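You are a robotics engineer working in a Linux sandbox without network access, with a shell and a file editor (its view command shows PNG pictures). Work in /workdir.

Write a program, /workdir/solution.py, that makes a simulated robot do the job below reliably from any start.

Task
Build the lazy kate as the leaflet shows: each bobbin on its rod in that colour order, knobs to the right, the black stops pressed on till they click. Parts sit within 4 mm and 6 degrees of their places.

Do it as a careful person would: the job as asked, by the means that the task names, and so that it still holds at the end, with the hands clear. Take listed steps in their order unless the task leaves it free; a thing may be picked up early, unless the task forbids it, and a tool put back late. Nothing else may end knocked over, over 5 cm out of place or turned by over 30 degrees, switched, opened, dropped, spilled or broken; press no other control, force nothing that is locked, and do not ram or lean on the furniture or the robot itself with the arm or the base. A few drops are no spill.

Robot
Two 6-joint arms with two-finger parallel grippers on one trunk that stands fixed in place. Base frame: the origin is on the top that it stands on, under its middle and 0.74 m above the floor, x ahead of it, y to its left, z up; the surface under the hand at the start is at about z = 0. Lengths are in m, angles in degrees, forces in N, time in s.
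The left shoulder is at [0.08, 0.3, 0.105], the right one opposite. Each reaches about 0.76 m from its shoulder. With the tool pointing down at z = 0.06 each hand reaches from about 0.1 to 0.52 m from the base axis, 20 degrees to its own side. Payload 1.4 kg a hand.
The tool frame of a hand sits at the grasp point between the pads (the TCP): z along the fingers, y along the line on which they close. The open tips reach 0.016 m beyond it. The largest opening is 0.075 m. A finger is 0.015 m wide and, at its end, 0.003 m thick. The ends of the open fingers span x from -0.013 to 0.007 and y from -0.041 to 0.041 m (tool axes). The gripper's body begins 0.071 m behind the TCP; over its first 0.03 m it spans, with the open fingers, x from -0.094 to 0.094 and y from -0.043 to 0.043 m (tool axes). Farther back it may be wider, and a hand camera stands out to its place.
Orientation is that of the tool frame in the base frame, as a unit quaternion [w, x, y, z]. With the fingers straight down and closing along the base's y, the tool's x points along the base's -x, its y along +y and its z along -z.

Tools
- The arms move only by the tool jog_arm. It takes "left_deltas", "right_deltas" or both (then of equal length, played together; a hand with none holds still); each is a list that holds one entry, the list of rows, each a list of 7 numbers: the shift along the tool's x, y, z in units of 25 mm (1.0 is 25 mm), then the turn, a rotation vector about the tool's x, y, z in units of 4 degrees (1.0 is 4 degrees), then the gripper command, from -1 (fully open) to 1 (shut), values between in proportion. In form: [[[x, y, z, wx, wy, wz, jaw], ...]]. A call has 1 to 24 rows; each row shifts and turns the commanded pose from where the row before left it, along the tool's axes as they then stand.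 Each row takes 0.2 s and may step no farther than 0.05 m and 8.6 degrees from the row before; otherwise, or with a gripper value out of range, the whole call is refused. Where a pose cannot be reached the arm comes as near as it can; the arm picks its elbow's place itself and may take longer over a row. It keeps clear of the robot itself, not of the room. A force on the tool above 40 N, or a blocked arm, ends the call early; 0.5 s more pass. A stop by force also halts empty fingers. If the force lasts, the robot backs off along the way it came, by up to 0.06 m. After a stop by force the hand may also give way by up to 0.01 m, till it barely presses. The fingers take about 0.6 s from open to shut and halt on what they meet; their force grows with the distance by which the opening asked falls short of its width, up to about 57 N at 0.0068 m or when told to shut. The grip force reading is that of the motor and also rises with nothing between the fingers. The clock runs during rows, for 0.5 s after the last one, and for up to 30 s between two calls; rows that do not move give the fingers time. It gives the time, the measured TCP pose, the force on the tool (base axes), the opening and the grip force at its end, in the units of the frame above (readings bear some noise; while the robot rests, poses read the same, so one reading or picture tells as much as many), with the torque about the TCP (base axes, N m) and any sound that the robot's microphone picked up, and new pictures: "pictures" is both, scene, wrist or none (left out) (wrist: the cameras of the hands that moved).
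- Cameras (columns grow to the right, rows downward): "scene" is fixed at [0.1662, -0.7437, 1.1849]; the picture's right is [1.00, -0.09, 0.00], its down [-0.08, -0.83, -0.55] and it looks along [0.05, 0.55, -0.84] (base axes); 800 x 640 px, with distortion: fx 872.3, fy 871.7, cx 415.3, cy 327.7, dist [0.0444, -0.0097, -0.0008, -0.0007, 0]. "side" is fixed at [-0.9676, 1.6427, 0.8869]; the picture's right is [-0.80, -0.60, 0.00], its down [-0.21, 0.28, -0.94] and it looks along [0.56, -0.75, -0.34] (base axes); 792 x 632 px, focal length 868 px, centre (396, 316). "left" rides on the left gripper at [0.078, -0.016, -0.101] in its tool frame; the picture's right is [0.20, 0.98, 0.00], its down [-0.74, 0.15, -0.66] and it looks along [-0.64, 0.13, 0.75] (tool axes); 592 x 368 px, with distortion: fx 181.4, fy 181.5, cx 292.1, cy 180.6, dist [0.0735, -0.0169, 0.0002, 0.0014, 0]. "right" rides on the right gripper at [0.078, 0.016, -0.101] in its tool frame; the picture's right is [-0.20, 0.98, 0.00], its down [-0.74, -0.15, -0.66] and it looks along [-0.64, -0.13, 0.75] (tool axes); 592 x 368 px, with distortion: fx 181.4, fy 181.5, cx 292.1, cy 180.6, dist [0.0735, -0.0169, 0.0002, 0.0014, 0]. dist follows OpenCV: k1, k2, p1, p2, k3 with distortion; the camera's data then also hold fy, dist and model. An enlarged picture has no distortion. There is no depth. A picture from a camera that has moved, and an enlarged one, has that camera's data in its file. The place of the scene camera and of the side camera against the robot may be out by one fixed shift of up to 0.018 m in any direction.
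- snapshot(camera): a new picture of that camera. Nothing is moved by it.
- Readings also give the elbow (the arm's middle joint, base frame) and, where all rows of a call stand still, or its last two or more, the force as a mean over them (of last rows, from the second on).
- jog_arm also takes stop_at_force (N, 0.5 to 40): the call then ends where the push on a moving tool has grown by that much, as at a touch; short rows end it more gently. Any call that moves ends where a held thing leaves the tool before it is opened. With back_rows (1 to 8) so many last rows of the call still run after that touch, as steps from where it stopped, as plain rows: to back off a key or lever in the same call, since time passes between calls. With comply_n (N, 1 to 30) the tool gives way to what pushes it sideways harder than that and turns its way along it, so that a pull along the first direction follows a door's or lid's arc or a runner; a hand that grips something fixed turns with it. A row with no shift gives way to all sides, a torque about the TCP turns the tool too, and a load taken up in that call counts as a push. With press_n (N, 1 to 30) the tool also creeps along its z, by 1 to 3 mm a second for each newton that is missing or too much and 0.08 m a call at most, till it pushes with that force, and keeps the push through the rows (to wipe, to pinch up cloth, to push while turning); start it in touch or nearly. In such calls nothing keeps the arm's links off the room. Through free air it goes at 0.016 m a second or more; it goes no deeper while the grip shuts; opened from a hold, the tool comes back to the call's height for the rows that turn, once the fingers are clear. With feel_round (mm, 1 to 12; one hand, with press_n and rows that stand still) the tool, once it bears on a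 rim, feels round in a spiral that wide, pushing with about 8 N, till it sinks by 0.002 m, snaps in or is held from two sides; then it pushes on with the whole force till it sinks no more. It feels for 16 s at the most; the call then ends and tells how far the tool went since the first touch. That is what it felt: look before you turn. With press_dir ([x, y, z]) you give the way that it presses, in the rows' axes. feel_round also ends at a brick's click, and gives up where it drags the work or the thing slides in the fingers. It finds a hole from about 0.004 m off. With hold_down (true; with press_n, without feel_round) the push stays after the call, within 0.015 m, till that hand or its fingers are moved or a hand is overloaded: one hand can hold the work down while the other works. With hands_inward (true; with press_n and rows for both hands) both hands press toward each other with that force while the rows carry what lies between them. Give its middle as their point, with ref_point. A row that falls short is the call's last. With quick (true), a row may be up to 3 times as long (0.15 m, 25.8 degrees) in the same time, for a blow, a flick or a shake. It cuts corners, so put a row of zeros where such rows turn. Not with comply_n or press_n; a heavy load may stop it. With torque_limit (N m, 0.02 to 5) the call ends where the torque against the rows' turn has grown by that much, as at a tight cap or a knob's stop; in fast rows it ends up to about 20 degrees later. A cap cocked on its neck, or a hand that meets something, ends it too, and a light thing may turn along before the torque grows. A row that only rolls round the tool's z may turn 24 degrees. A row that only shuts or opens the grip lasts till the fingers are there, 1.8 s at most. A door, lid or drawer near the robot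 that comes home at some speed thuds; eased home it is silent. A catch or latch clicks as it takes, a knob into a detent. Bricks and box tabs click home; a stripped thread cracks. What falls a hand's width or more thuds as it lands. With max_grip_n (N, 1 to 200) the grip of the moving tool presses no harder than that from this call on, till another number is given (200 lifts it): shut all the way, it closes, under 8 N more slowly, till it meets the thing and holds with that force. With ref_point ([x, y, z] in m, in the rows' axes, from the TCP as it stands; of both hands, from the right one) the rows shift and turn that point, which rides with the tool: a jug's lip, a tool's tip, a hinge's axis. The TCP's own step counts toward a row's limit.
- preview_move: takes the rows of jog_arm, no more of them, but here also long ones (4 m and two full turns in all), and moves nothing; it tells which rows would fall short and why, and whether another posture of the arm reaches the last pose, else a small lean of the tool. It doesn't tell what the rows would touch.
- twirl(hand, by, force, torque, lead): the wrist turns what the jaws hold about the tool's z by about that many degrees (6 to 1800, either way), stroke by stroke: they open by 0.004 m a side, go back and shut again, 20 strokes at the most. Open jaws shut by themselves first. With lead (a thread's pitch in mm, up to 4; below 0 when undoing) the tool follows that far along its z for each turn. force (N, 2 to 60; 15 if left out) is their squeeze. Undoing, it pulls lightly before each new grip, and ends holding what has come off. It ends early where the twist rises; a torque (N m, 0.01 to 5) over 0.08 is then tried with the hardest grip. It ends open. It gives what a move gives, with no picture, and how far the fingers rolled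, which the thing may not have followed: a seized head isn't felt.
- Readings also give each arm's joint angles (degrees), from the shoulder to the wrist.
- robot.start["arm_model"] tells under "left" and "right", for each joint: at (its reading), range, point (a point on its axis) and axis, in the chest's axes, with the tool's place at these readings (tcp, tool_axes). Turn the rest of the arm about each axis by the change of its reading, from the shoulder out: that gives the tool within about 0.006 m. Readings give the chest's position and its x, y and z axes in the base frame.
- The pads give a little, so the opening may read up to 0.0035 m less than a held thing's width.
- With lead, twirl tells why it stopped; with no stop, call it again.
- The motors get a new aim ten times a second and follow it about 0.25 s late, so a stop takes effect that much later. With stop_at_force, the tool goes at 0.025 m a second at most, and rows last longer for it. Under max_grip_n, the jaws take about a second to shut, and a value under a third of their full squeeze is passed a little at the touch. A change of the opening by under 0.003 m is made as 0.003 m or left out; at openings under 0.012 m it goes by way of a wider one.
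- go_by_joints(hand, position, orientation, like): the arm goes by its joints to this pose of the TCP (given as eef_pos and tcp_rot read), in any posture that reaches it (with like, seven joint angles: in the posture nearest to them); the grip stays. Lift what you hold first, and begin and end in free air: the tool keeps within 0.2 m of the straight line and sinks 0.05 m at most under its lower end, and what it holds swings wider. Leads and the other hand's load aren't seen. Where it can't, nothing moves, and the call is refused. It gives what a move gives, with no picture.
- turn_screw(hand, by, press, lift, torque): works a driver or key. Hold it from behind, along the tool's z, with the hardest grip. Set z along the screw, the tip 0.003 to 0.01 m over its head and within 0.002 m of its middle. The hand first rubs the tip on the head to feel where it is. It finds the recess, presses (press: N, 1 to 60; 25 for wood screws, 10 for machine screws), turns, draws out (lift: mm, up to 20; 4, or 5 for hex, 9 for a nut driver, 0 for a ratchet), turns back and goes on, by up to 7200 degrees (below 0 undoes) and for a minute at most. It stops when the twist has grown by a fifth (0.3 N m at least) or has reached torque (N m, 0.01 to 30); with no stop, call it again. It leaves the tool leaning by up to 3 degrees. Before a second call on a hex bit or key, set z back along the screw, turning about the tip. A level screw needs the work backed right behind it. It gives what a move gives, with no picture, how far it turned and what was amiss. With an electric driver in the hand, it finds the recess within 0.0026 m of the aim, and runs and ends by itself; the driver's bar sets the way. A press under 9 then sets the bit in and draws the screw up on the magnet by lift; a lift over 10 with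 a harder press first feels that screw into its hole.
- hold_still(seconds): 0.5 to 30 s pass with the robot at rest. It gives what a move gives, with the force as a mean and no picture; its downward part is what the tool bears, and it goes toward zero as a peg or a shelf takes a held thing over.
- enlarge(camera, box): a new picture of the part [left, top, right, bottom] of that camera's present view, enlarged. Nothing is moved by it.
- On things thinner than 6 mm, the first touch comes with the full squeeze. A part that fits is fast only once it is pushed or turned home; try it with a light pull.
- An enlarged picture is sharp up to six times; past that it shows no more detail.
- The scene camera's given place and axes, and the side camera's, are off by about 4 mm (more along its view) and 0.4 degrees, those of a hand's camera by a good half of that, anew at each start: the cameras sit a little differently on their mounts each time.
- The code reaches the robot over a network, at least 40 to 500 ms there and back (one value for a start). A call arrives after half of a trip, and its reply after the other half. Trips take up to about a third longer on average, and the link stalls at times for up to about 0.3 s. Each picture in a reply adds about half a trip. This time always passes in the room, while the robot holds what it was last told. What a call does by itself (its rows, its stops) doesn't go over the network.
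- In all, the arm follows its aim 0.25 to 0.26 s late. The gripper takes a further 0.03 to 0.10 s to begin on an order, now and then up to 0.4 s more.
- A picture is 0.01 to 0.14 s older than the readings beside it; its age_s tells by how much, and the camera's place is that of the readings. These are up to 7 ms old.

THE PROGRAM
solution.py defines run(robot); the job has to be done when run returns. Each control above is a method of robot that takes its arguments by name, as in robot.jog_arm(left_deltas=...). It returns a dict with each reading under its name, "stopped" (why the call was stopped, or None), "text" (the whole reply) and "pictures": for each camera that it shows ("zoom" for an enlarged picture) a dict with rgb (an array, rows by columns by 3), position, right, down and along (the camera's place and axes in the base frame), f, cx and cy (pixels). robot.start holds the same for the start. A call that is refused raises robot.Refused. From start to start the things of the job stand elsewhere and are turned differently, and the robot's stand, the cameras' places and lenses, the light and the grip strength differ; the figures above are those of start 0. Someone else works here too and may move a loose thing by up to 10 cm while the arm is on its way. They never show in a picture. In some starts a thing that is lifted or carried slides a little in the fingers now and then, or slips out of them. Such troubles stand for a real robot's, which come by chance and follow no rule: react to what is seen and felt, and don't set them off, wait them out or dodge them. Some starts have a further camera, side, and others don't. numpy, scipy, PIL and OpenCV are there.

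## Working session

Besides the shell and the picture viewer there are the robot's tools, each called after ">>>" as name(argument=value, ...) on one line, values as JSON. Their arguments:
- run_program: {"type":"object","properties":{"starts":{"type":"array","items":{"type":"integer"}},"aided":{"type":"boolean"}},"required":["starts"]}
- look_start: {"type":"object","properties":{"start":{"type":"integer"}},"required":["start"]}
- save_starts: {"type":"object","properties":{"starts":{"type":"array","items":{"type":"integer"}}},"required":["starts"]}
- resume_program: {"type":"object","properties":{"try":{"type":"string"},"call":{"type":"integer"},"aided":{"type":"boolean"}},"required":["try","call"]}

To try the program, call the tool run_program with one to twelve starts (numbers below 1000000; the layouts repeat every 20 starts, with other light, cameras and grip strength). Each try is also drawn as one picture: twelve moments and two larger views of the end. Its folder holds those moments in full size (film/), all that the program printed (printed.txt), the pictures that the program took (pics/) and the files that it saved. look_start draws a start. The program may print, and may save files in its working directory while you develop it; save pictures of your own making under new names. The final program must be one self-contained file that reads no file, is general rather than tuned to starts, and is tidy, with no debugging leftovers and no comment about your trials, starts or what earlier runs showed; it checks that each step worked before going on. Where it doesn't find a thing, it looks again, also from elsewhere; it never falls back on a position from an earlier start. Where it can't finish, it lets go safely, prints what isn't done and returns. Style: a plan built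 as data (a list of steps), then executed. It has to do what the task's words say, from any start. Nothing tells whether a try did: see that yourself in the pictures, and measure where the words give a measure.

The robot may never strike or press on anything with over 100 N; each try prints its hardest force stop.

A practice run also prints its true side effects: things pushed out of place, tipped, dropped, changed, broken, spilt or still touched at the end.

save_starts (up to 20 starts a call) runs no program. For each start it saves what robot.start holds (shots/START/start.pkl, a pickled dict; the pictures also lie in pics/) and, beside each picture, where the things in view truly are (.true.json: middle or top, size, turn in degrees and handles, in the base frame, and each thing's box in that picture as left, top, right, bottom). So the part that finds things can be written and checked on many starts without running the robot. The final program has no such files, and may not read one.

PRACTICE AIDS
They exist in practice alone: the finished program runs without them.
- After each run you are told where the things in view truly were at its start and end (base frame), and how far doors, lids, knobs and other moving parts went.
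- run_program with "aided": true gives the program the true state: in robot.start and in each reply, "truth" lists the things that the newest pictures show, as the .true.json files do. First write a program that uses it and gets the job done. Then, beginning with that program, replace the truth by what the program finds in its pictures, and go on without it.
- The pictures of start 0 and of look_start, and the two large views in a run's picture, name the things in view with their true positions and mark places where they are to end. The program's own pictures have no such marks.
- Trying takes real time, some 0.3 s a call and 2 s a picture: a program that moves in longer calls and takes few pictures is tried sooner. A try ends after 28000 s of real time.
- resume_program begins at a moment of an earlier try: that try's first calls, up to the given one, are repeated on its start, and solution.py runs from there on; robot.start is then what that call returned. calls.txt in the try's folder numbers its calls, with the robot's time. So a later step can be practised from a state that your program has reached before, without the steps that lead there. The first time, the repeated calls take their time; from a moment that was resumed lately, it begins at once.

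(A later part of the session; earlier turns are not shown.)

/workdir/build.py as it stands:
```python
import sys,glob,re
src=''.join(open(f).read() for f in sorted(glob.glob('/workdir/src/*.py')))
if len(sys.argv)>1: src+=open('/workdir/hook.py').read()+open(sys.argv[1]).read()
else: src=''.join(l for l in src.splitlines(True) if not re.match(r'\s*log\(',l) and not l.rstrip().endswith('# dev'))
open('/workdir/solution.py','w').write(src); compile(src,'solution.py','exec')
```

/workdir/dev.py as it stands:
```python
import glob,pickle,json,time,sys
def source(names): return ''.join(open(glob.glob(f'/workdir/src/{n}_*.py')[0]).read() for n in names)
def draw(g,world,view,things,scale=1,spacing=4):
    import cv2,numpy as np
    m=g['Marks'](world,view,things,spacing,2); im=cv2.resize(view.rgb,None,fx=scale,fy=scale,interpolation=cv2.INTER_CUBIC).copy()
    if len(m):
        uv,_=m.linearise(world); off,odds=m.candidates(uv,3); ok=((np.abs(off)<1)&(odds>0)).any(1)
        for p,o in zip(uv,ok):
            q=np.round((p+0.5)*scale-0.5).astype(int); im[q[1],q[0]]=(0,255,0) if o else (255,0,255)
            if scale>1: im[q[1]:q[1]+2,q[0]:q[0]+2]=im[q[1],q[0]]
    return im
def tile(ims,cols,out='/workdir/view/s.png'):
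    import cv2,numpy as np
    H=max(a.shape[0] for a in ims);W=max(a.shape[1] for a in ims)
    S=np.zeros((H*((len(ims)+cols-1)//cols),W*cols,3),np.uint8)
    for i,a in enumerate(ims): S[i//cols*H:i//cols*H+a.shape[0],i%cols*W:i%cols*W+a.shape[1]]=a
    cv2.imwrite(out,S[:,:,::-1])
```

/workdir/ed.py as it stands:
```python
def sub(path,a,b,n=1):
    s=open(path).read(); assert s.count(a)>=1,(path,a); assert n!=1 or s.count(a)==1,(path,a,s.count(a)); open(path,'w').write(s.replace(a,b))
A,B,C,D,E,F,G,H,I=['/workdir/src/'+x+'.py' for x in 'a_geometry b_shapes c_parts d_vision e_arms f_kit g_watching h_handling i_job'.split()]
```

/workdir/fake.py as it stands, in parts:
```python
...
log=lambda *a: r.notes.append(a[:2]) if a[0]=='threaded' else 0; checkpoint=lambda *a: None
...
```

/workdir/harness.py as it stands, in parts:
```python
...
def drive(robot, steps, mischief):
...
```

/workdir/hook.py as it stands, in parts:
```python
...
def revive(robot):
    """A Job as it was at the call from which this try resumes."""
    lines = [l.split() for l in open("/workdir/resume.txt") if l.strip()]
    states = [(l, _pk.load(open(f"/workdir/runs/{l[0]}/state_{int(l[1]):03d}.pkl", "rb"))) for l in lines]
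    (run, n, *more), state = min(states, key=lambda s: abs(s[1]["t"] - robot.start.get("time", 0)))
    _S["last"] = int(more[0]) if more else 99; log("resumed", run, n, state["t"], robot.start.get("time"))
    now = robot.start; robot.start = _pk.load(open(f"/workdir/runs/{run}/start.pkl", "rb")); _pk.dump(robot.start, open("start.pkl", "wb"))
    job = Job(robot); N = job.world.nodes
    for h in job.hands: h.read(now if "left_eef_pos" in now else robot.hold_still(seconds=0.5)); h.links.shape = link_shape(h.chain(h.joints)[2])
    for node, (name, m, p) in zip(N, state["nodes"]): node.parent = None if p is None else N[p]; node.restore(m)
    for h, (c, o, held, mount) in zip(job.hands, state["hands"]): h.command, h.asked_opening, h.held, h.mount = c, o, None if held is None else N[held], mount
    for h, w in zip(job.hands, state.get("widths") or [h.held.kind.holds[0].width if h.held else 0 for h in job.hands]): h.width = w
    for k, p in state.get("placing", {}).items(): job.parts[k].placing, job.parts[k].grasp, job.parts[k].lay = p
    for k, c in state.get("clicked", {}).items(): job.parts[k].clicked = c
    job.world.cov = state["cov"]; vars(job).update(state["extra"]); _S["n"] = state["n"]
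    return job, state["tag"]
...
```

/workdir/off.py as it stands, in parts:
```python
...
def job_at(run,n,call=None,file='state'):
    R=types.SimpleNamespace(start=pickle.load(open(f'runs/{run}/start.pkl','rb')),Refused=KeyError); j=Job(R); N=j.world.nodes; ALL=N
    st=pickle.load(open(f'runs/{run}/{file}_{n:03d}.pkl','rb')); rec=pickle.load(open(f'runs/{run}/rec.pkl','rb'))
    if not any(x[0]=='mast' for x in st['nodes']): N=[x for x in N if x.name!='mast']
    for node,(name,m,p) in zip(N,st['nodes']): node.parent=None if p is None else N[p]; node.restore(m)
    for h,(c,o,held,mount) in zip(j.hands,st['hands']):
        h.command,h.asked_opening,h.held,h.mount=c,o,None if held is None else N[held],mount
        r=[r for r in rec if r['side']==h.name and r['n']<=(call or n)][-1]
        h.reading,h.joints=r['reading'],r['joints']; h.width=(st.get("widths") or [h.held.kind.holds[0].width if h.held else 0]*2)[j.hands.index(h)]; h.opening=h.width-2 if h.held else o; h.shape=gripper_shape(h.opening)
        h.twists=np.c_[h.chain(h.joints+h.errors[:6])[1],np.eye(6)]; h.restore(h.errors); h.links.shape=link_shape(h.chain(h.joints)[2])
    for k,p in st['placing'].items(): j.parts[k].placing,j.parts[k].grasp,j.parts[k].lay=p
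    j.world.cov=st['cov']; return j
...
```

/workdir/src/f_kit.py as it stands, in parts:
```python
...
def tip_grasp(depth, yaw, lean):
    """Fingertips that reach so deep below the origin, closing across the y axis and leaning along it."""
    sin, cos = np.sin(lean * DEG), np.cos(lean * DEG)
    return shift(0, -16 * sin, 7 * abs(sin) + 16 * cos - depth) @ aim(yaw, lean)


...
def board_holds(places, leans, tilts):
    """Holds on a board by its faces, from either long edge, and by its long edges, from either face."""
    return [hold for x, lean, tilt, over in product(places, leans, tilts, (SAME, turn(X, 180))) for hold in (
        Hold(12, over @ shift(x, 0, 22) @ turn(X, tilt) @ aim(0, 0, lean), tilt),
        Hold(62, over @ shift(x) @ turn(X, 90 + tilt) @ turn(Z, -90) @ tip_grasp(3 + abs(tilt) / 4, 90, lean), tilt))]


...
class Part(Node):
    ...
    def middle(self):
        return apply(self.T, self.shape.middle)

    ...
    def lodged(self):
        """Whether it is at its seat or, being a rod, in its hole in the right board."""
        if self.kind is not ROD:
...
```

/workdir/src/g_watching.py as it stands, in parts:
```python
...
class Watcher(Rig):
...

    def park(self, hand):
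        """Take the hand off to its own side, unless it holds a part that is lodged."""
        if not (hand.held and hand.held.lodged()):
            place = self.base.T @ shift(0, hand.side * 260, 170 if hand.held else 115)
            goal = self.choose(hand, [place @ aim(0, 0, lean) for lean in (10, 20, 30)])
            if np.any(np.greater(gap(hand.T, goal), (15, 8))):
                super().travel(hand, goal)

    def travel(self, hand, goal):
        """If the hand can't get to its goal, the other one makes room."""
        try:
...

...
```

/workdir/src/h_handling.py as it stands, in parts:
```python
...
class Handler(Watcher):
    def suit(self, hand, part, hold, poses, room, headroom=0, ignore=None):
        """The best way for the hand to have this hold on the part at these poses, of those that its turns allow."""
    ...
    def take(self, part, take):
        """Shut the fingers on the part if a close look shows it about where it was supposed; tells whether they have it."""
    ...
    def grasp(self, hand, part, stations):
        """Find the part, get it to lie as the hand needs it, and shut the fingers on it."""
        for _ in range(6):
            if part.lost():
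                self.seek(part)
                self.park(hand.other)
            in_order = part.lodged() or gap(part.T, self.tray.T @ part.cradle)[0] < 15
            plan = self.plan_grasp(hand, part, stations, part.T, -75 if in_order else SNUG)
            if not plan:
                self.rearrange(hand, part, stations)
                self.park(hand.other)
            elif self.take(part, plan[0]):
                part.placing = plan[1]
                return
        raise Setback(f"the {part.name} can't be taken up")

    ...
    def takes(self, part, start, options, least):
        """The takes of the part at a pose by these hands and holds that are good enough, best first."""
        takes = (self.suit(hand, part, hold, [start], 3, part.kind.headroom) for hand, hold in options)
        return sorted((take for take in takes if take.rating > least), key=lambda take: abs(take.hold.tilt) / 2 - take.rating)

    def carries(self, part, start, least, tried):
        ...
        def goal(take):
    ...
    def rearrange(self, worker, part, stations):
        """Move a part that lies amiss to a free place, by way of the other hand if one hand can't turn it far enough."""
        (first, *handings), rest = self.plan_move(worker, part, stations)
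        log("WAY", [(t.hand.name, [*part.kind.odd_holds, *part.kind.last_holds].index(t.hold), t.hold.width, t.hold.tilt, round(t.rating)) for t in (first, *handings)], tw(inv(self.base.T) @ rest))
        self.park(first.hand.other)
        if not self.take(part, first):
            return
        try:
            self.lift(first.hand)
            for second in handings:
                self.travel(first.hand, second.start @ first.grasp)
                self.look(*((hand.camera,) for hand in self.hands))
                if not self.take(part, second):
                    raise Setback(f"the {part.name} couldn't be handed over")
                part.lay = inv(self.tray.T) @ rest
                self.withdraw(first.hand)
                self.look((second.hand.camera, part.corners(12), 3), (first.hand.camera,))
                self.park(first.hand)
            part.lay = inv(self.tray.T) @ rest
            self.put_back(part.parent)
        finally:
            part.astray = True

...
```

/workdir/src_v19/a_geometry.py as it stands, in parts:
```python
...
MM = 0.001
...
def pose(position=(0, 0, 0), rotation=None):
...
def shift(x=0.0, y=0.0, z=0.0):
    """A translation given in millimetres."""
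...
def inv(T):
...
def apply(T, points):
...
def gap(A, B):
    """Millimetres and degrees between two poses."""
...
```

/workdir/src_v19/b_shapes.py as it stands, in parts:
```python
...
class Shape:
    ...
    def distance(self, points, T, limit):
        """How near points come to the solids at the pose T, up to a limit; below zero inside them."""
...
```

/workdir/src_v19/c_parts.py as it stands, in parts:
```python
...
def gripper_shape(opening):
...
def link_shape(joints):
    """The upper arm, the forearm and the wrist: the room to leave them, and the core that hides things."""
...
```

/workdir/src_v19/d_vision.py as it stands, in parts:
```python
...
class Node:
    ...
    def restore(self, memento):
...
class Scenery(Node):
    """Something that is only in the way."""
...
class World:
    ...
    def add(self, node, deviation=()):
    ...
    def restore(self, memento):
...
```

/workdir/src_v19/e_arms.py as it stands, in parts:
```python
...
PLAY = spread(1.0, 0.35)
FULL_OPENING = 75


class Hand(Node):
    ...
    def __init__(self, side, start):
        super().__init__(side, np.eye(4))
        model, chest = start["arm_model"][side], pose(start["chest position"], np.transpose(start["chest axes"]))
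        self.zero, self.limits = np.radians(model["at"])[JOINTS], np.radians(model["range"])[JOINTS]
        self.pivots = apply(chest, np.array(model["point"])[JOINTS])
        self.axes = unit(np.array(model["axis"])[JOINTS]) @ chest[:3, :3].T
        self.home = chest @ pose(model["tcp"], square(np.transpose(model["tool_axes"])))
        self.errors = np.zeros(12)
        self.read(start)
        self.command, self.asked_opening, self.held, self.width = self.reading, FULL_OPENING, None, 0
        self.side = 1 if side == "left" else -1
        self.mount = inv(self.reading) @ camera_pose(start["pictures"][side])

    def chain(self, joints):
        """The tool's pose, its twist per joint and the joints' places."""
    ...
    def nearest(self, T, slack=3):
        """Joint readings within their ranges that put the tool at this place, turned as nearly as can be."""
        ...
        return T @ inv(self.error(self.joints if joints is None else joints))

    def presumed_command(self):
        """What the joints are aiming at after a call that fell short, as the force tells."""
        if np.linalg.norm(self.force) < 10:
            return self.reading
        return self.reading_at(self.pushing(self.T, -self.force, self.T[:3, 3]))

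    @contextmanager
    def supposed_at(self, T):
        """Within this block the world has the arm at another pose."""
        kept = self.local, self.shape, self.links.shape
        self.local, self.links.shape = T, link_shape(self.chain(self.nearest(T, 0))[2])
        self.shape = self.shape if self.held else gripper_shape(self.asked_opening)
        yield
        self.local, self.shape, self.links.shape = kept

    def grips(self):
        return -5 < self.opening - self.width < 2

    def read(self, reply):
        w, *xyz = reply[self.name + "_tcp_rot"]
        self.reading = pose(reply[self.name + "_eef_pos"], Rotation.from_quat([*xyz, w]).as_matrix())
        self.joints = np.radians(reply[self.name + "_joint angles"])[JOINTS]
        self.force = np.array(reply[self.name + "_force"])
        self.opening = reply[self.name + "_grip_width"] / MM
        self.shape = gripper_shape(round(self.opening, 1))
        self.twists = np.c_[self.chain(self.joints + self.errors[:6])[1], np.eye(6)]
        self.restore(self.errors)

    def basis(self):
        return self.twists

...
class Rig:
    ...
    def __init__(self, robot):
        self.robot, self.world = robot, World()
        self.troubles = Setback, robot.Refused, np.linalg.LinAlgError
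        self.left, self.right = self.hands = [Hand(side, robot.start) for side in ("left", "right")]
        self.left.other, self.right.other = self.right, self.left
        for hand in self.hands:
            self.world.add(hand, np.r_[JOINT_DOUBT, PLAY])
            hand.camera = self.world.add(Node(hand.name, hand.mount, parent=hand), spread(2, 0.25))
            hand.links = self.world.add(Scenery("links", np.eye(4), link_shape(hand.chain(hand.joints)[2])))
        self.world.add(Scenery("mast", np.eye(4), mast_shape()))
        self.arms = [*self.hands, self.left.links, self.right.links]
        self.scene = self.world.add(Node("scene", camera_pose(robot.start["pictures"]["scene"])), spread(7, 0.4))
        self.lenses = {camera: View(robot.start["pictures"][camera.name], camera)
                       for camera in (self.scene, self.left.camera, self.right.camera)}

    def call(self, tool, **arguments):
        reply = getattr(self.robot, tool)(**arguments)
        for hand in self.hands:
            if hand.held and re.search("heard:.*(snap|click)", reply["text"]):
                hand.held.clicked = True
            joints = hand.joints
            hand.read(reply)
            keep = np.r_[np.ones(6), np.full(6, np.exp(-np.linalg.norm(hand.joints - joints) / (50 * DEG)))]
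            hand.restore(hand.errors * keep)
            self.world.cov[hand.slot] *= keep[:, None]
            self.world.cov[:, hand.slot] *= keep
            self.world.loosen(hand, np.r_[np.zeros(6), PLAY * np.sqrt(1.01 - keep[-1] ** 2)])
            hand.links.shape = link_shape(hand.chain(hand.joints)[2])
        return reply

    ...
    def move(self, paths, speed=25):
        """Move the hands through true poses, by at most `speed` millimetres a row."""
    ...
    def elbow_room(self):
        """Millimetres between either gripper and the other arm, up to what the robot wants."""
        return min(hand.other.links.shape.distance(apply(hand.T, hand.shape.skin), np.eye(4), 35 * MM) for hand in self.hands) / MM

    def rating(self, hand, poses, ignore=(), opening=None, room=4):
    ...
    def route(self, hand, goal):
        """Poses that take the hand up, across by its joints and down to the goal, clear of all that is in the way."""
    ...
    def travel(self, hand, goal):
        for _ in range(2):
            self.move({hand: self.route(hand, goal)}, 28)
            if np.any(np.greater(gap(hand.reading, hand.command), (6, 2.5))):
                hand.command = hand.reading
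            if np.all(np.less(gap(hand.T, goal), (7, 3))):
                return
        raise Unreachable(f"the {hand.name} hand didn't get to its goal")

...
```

```bash
cd /workdir && python3 - <<'E'
from ed import *
sub(E,'''        self.errors = np.zeros(12)
        self.read(start)
''','''        self.errors, self.links = np.zeros(12), Scenery("links", np.eye(4))
        self.read(start)
''')
sub(E,'''    @contextmanager
    def supposed_at(self, T):
        """Within this block the world has the arm at another pose."""
        kept = self.local, self.shape, self.links.shape
        self.local, self.links.shape = T, link_shape(self.chain(self.nearest(T, 0))[2])
        self.shape = self.shape if self.held else gripper_shape(self.asked_opening)
        yield
        self.local, self.shape, self.links.shape = kept
''','''    def bend(self, joints):
        places = self.chain(joints)[2]
        self.links.shape, self.wrist = link_shape(places), places[3:]

    @contextmanager
    def supposed_at(self, T):
        """Within this block the world has the arm at another pose."""
        kept = self.local, self.shape, self.links.shape, self.wrist
        self.local, self.shape = T, self.shape if self.held else gripper_shape(self.asked_opening)
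        self.bend(self.nearest(T, 0))
        yield
        self.local, self.shape, self.links.shape, self.wrist = kept
''')
sub(E,'''        self.restore(self.errors)

    def basis''','''        self.restore(self.errors)
        self.bend(self.joints)

    def basis''')
sub(E,'''            hand.links = self.world.add(Scenery("links", np.eye(4), link_shape(hand.chain(hand.joints)[2])))
''','''            self.world.add(hand.links)
''')
sub(E,'''            hand.links.shape = link_shape(hand.chain(hand.joints)[2])
        return reply''','''        return reply''')
sub(E,'''        """Millimetres between either gripper and the other arm, up to what the robot wants."""
        return min(hand.other.links.shape.distance(apply(hand.T, hand.shape.skin), np.eye(4), 35 * MM) for hand in self.hands) / MM
''','''        """Millimetres between the wrists, and between either gripper and the other arm, up to what the robot wants."""
        room = min(np.linalg.norm(self.left.wrist[:, None] - self.right.wrist, axis=2).min() - WRIST_WIDTH * MM, 35 * MM)
        return min(hand.other.links.shape.distance(apply(hand.T, hand.shape.skin), np.eye(4), room) for hand in self.hands) / MM
''')
sub(E,"FULL_OPENING = 75\n","FULL_OPENING, WRIST_WIDTH = 75, 110\n")
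sub(E,'''        for _ in range(2):
            self.move({hand: self.route(hand, goal)}, 28)
            if np.any(np.greater(gap(hand.reading, hand.command), (6, 2.5))):
                hand.command = hand.reading
            if np.all(np.less(gap(hand.T, goal), (7, 3))):
                return
        raise Unreachable''','''        """Go to a goal by a free way; back off along it if the arm is held up."""
        way = [hand.T]
        for _ in range(2):
            path = self.route(hand, goal)
            self.move({hand: path}, 28)
            if np.any(np.greater(gap(hand.reading, hand.command), (6, 2.5))):
                hand.command = hand.reading
            if np.all(np.less(gap(hand.T, goal), (7, 3))):
                return
            way += path[:np.argmin([sum(gap(hand.T, T)) for T in path])]
        self.move({hand: way[:-4:-1]}, 10)
        raise Unreachable''')
sub(G,'''    def park(self, hand):
        """Take the hand off to its own side, unless it holds a part that is lodged."""
        if not (hand.held and hand.held.lodged()):
            place = self.base.T @ shift(0, hand.side * 260, 170 if hand.held else 115)
''','''    def park(self, hand, work=None):
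        """Take the hand off to its own side, beyond where the other one is to work, unless it holds a part that is lodged."""
        if not (hand.held and hand.held.lodged()):
            beyond = 0 if work is None else np.clip(hand.side * apply(inv(self.base.T), work)[1] / MM, 0, 300)
            place = self.base.T @ shift(0, hand.side * (260 + beyond), 170 if hand.held or beyond > 50 else 115)
''')
sub(G,'''            self.park(hand.other)
            super().travel(hand, goal)''','''            self.park(hand.other, goal[:3, 3])
            super().travel(hand, goal)''')
sub(H,"        self.park(first.hand.other)\n","        self.park(first.hand.other, part.middle())\n")
sub(F,"tip_grasp(3 + abs(tilt) / 4, 90, lean)","tip_grasp(4 + abs(tilt) / 6, 90, lean)")
sub('off.py',"h.links.shape=link_shape(h.chain(h.joints)[2])","h.bend(h.joints)")
sub('hook.py',"; h.links.shape = link_shape(h.chain(h.joints)[2])","")
E
grep -n "links" fake.py t*.py | head; cat fake.py; export OMP_NUM_THREADS=1 OPENBLAS_NUM_THREADS=1; (python3 t19.py 0,9 b1 b2 b3 p > o1.txt &) ; python3 t24.py 020_start122 020_start126 023_start129
```

```text
fake.py:22:                    P=apply(T[h],gripper_shape(round(w)).skin); s.notes.append((s.n,h.name,[(n.name,round(d)) for n in j.world.nodes if n.shape is not None and n not in [h,h.links,held]+near for d in [n.shape.distance(P,n.T,0)/MM] if d<-1]))
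t25.py:4:print(j.elbow_room(), [R.shape.distance(apply(L.T,L.shape.skin),R.T,0.1)/MM], R.links.shape.distance(L.links.shape.skin,np.eye(4),0.1)/MM)
t8.py:7:        j.route(hand,goal); hand.joints=hand.nearest(goal); hand.reading=hand.reading_at(goal); hand.restore(hand.errors); hand.shape=gripper_shape(5); hand.links.shape=link_shape(hand.chain(hand.joints)[2]); print('  ',hand.name,tw(inv(j.base.T)@goal),'slack %.0f'%hand.slack(goal),'clear %.0f'%j.clearance(hand,goal,limit=60),end='')
"kinematic stand-in: checks reach and clearance of the whole plan"
from dev import *; import common
exec(''.join(open(f).read() for f in sorted(glob.glob('/workdir/src/*.py'))))
np.set_printoptions(precision=0,suppress=True,linewidth=200)
log=lambda *a: r.notes.append(a[:2]) if a[0]=='threaded' else 0; checkpoint=lambda *a: None
class Fake:
    class Refused(Exception): pass
    def __init__(s,i): s.start=common.start(i); s.state=dict(s.start); s.t=0; s.worst={}; s.n=0; s.pics=0
    def jog_arm(s,**kw):
        j=s.job; s.n+=1; T={h:h.reading for h in j.hands if h.name+'_deltas' in kw}; N=len(kw[list(T)[0].name+'_deltas'][0]); s.t+=0.7+0.2*N; kept={h:h.local for h in j.hands}
        for k in range(N):
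            for h in T:
                r=np.array(kw[h.name+'_deltas'][0][k]); assert np.linalg.norm(r[:3])<=2 and np.linalg.norm(r[3:6])*4<=8.6,r
                T[h]=T[h]@twist_pose(r[:6]*spread(25,4)); h.local=T[h]
            for h in T:
                w=(1-kw[h.name+'_deltas'][0][k][6])*37.5
                if w<1: w=h.width
                s.state[h.name+'_grip_width']=w*MM; held,h.held=h.held,None
                near=[p for p in j.parts.values() if np.linalg.norm(p.T[:3,3]-h.T[:3,3])<0.06 and p.kind is not BASE and w<=p.kind.holds[0].width+1]
                c=j.clearance(h,T[h],[held]+near,w); h.held=held
                if c<-1.5 and c<s.worst.get(h.name,[0,99])[1]-2:
                    P=apply(T[h],gripper_shape(round(w)).skin); s.notes.append((s.n,h.name,[(n.name,round(d)) for n in j.world.nodes if n.shape is not None and n not in [h,h.links,held]+near for d in [n.shape.distance(P,n.T,0)/MM] if d<-1]))
                o=s.worst.setdefault(h.name,[99,99]); o[0]=min(o[0],h.slack(T[h])); o[1]=min(o[1],c)
        for h in T:
            q=np.zeros(7); q[JOINTS]=np.degrees(h.solve(T[h])); x,y,z,w=Rotation.from_matrix(T[h][:3,:3]).as_quat()
            s.state.update({h.name+'_eef_pos':T[h][:3,3],h.name+'_tcp_rot':[w,x,y,z],h.name+'_joint angles':q})
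        return dict(s.state,stopped=None,text='')
_plan=Job.plan_grasp
def plan(self,hand,part,st,start,least):
    p=_plan(self,hand,part,st,start,least)
    if p: self.robot.notes.append(f"{part.name}:g{part.kind.holds.index(p[0].hold)},r{p[0].rating:.0f},{self.suit(hand,part,p[0].hold,[self.base.T@part.seat@x for x in st],2).rating:.0f}")
    return p
Job.plan_grasp=plan
def good(things):
    S=Support()
    for t in things: S.counts[t]=[(90,100)]
    return S
def look(self,*shots,**k): self.robot.pics+=len(shots); self.support=good(self.things)
_push=Hand.pushing
def push(self,T,f,p):
    if 19<np.linalg.norm(f)<21 or abs(f[2])>5: r.notes.append(('push slack',self.name,round(self.slack(_push(self,T,f,p)))))
    if np.linalg.norm(f)>19: self.held.clicked=True
    return T
Hand.pushing=push
Job.check=lambda *a,**k: None
Job.look=look; Job.picture=lambda *a: None
for i in map(int,sys.argv[1:]):
    r=Fake(i); j=r.job=Job(r); b=[t for t in common.truth(i) if t['name']=='lazy kate base'][0]['centre']; print('start',i,b)
    j.world.search=lambda *a: [(1,pose([b[0],b[1],0]))]; j.world.fit=lambda *a: good(j.things+j.hands)
    for st in PLAN:
        t=time.time(); r.worst={}; r.notes=[]
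        try: st.action(j,*[j.parts[n] for n in st.parts])
        except Setback as e: print('   SETBACK',e,r.notes); break
        print('  ',st.action.__name__,r.notes,{k:np.array(v) for k,v in r.worst.items()},'cpu %.1f'%(time.time()-t),'sim %.0f calls %d pics %d'%(r.t,r.n,r.pics))
020_start122 left board [  45.1   79.9   11.1 -123.6   -0.     0.2]
[('left', 62, 12, array([-94.9, -11.1,  -2.4]), -15)] [ 12.   22.1  16.  -90.   -0.    0. ] 39s
[('right', 62, 0, array([-75.5, -13.4,   0. ]), 7), ('left', 12, 0, array([ 0.,  0., 22.]), 12)] [ 0. 97. 21.  0.  0.  0.] 12s
direct 0 12 0s
020_start126 right board [  68.6   90.1    7.1   -0.5   98.  -150.8]
[('left', 62, 12, array([-99.2,  10.9,   2.3]), -13)] [ 12.   -0.1  16.   87.8 -23.5 -23.5] 26s
[('right', 62, 0, array([-34.5,  13.4,  -0. ]), 11), ('left', 12, 0, array([70.,  0., 22.]), 12)] [ 0. 97. 21.  0.  0.  0.] 10s
direct 1 12 0s
023_start129 left board [13.1 -0.5 68.1  0.6  0.1  0.1]
direct 0 12 0s
```

```bash
cd /workdir && python3 - <<'E'
from ed import *
sub(H,'''        takes = (self.suit(hand, part, hold, [start], 3, part.kind.headroom) for hand, hold in options)
        return sorted((take for take in takes if take.rating > least), key=lambda take: abs(take.hold.tilt) / 2 - take.rating)
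''','''        takes = (self.suit(hand, part, hold, [start], 3, part.kind.headroom) for hand, hold in options)
        return sorted((take for take in takes if take.rating > least), key=lambda take: (abs(take.hold.tilt) / 2 - take.rating) // 7)
''')
E
cat harness.py > x9.py; cat >> x9.py <<'E'
def mischief(j, r):
    plan = {}
    for p, options in ((0.4, [(1, "right board"), (2, "left board")]), (0.6, [(3, "far rod"), (6, "middle rod"), (9, "near rod")]),
                       (0.45, [(4, "teal bobbin"), (7, "yellow bobbin"), (10, "red bobbin")]), (0.6, [(12, "far stop"), (13, "middle stop"), (14, "near stop")]), (0.6, [(15, "post")])):
        k, name = options[r.integers(len(options))]; share = r.uniform(0.05, 0.95)
        if r.random() < p: plan[k] = (name, share)
    log("PLANNED", plan)
    return plan
def run(robot):
    drive(robot, range(17), mischief)
E
export OMP_NUM_THREADS=1 OPENBLAS_NUM_THREADS=1; python3 fake.py 0 9 14 | cut -c1-200 | grep -E "SETBACK|start [0-9]|look_over|Error"; cat o1.txt; python3 build.py x9.py
```

```text
start 0 [0.315, 0.005, 0.018]
   look_over [] {'left': array([29., 10.]), 'right': array([14., 14.])} cpu 1.4 sim 365 calls 182 pics 171
start 9 [0.315, 0.105, 0.018]
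   look_over [] {'left': array([22.,  7.]), 'right': array([27., 14.])} cpu 1.1 sim 377 calls 185 pics 171
start 14 [0.315, -0.095, 0.018]
   look_over [] {'left': array([25., 10.]), 'right': array([ 7., 14.])} cpu 1.4 sim 372 calls 183 pics 171
0 b1 left board [('left', 3, 12), ('right', 24, 12)] [ 0. 97. 21.  0.  0.  0.] 9s direct 0 12 0s
0 b2 left board [('left', 1, 12)] [ 12.   22.1  16.  -90.   -0.   -0. ] 22s [('right', 5, 7), ('left', 24, 12)] [ 0. 97. 21.  0.  0.  0.] 13s direct 0 12 0s
0 b3 right board [('left', 7, 7), ('right', 24, 12)] [ 0. 97. 21.  0.  0.  0.] 9s direct 0 12 0s
0 p1 post [('left', 40, -11)] [-30.  -81.9  -4.1  69.3 -69.3  69.3] 50s [('right', 37, 12)] [  0.1  97.  -10.    0.    0.    0. ] 2s direct 0 12 0s
0 p2 post [('left', 37, 4)] [  0.1  97.  -10.    0.    0.    0. ] 2s direct 0 12 0s
0 p3 post [('right', 36, 0)] [ -30.  -125.1  -10.     0.     0.   -90. ] 6s direct 1 6 0s
0 p4 post [('left', 36, 0)] [  0.1 232.1 -10.    0.    0.   30. ] 4s direct 0 12 0s
0 p5 post [('right', 36, 0)] [ -30.  -125.1  -10.     0.     0.   -90. ] 5s direct 1 6 0s
9 b1 left board [('left', 3, 12), ('right', 24, 12)] [ -30. -125.   21.    0.    0.    0.] 6s direct 0 12 0s
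9 b2 left board [('left', 1, 12), ('right', 40, 12)] [12.  0. 41.  0.  0.  0.] 6s direct 0 12 0s
9 b3 right board [('left', 47, 10), ('right', 48, 12)] [ -30. -125.   21.    0.    0.    0.] 6s direct 0 12 0s
9 p1 post [('left', 40, -11)] [  21.6 -127.6   -4.1   46.7  -80.9   46.7] 33s [('right', 36, 5)] [ -29.9 -125.   -10.     0.     0.     0. ] 10s direct 0 12 0s
9 p2 post [('left', 37, 4)] [  0.1  97.  -10.    0.    0.    0. ] 3s direct 0 12 0s
9 p3 post [('right', 36, 0)] [ -29.9 -125.   -10.     0.     0.     0. ] 2s direct 0 12 0s
9 p4 post [('left', 36, 0)] [  0.1 231.9 -10.    0.    0.  -30. ] 4s direct 0 8 0s
9 p5 post [('left', 37, -1)] [  0.1  97.  -10.    0.    0.    0. ] 10s direct 0 12 0s
```

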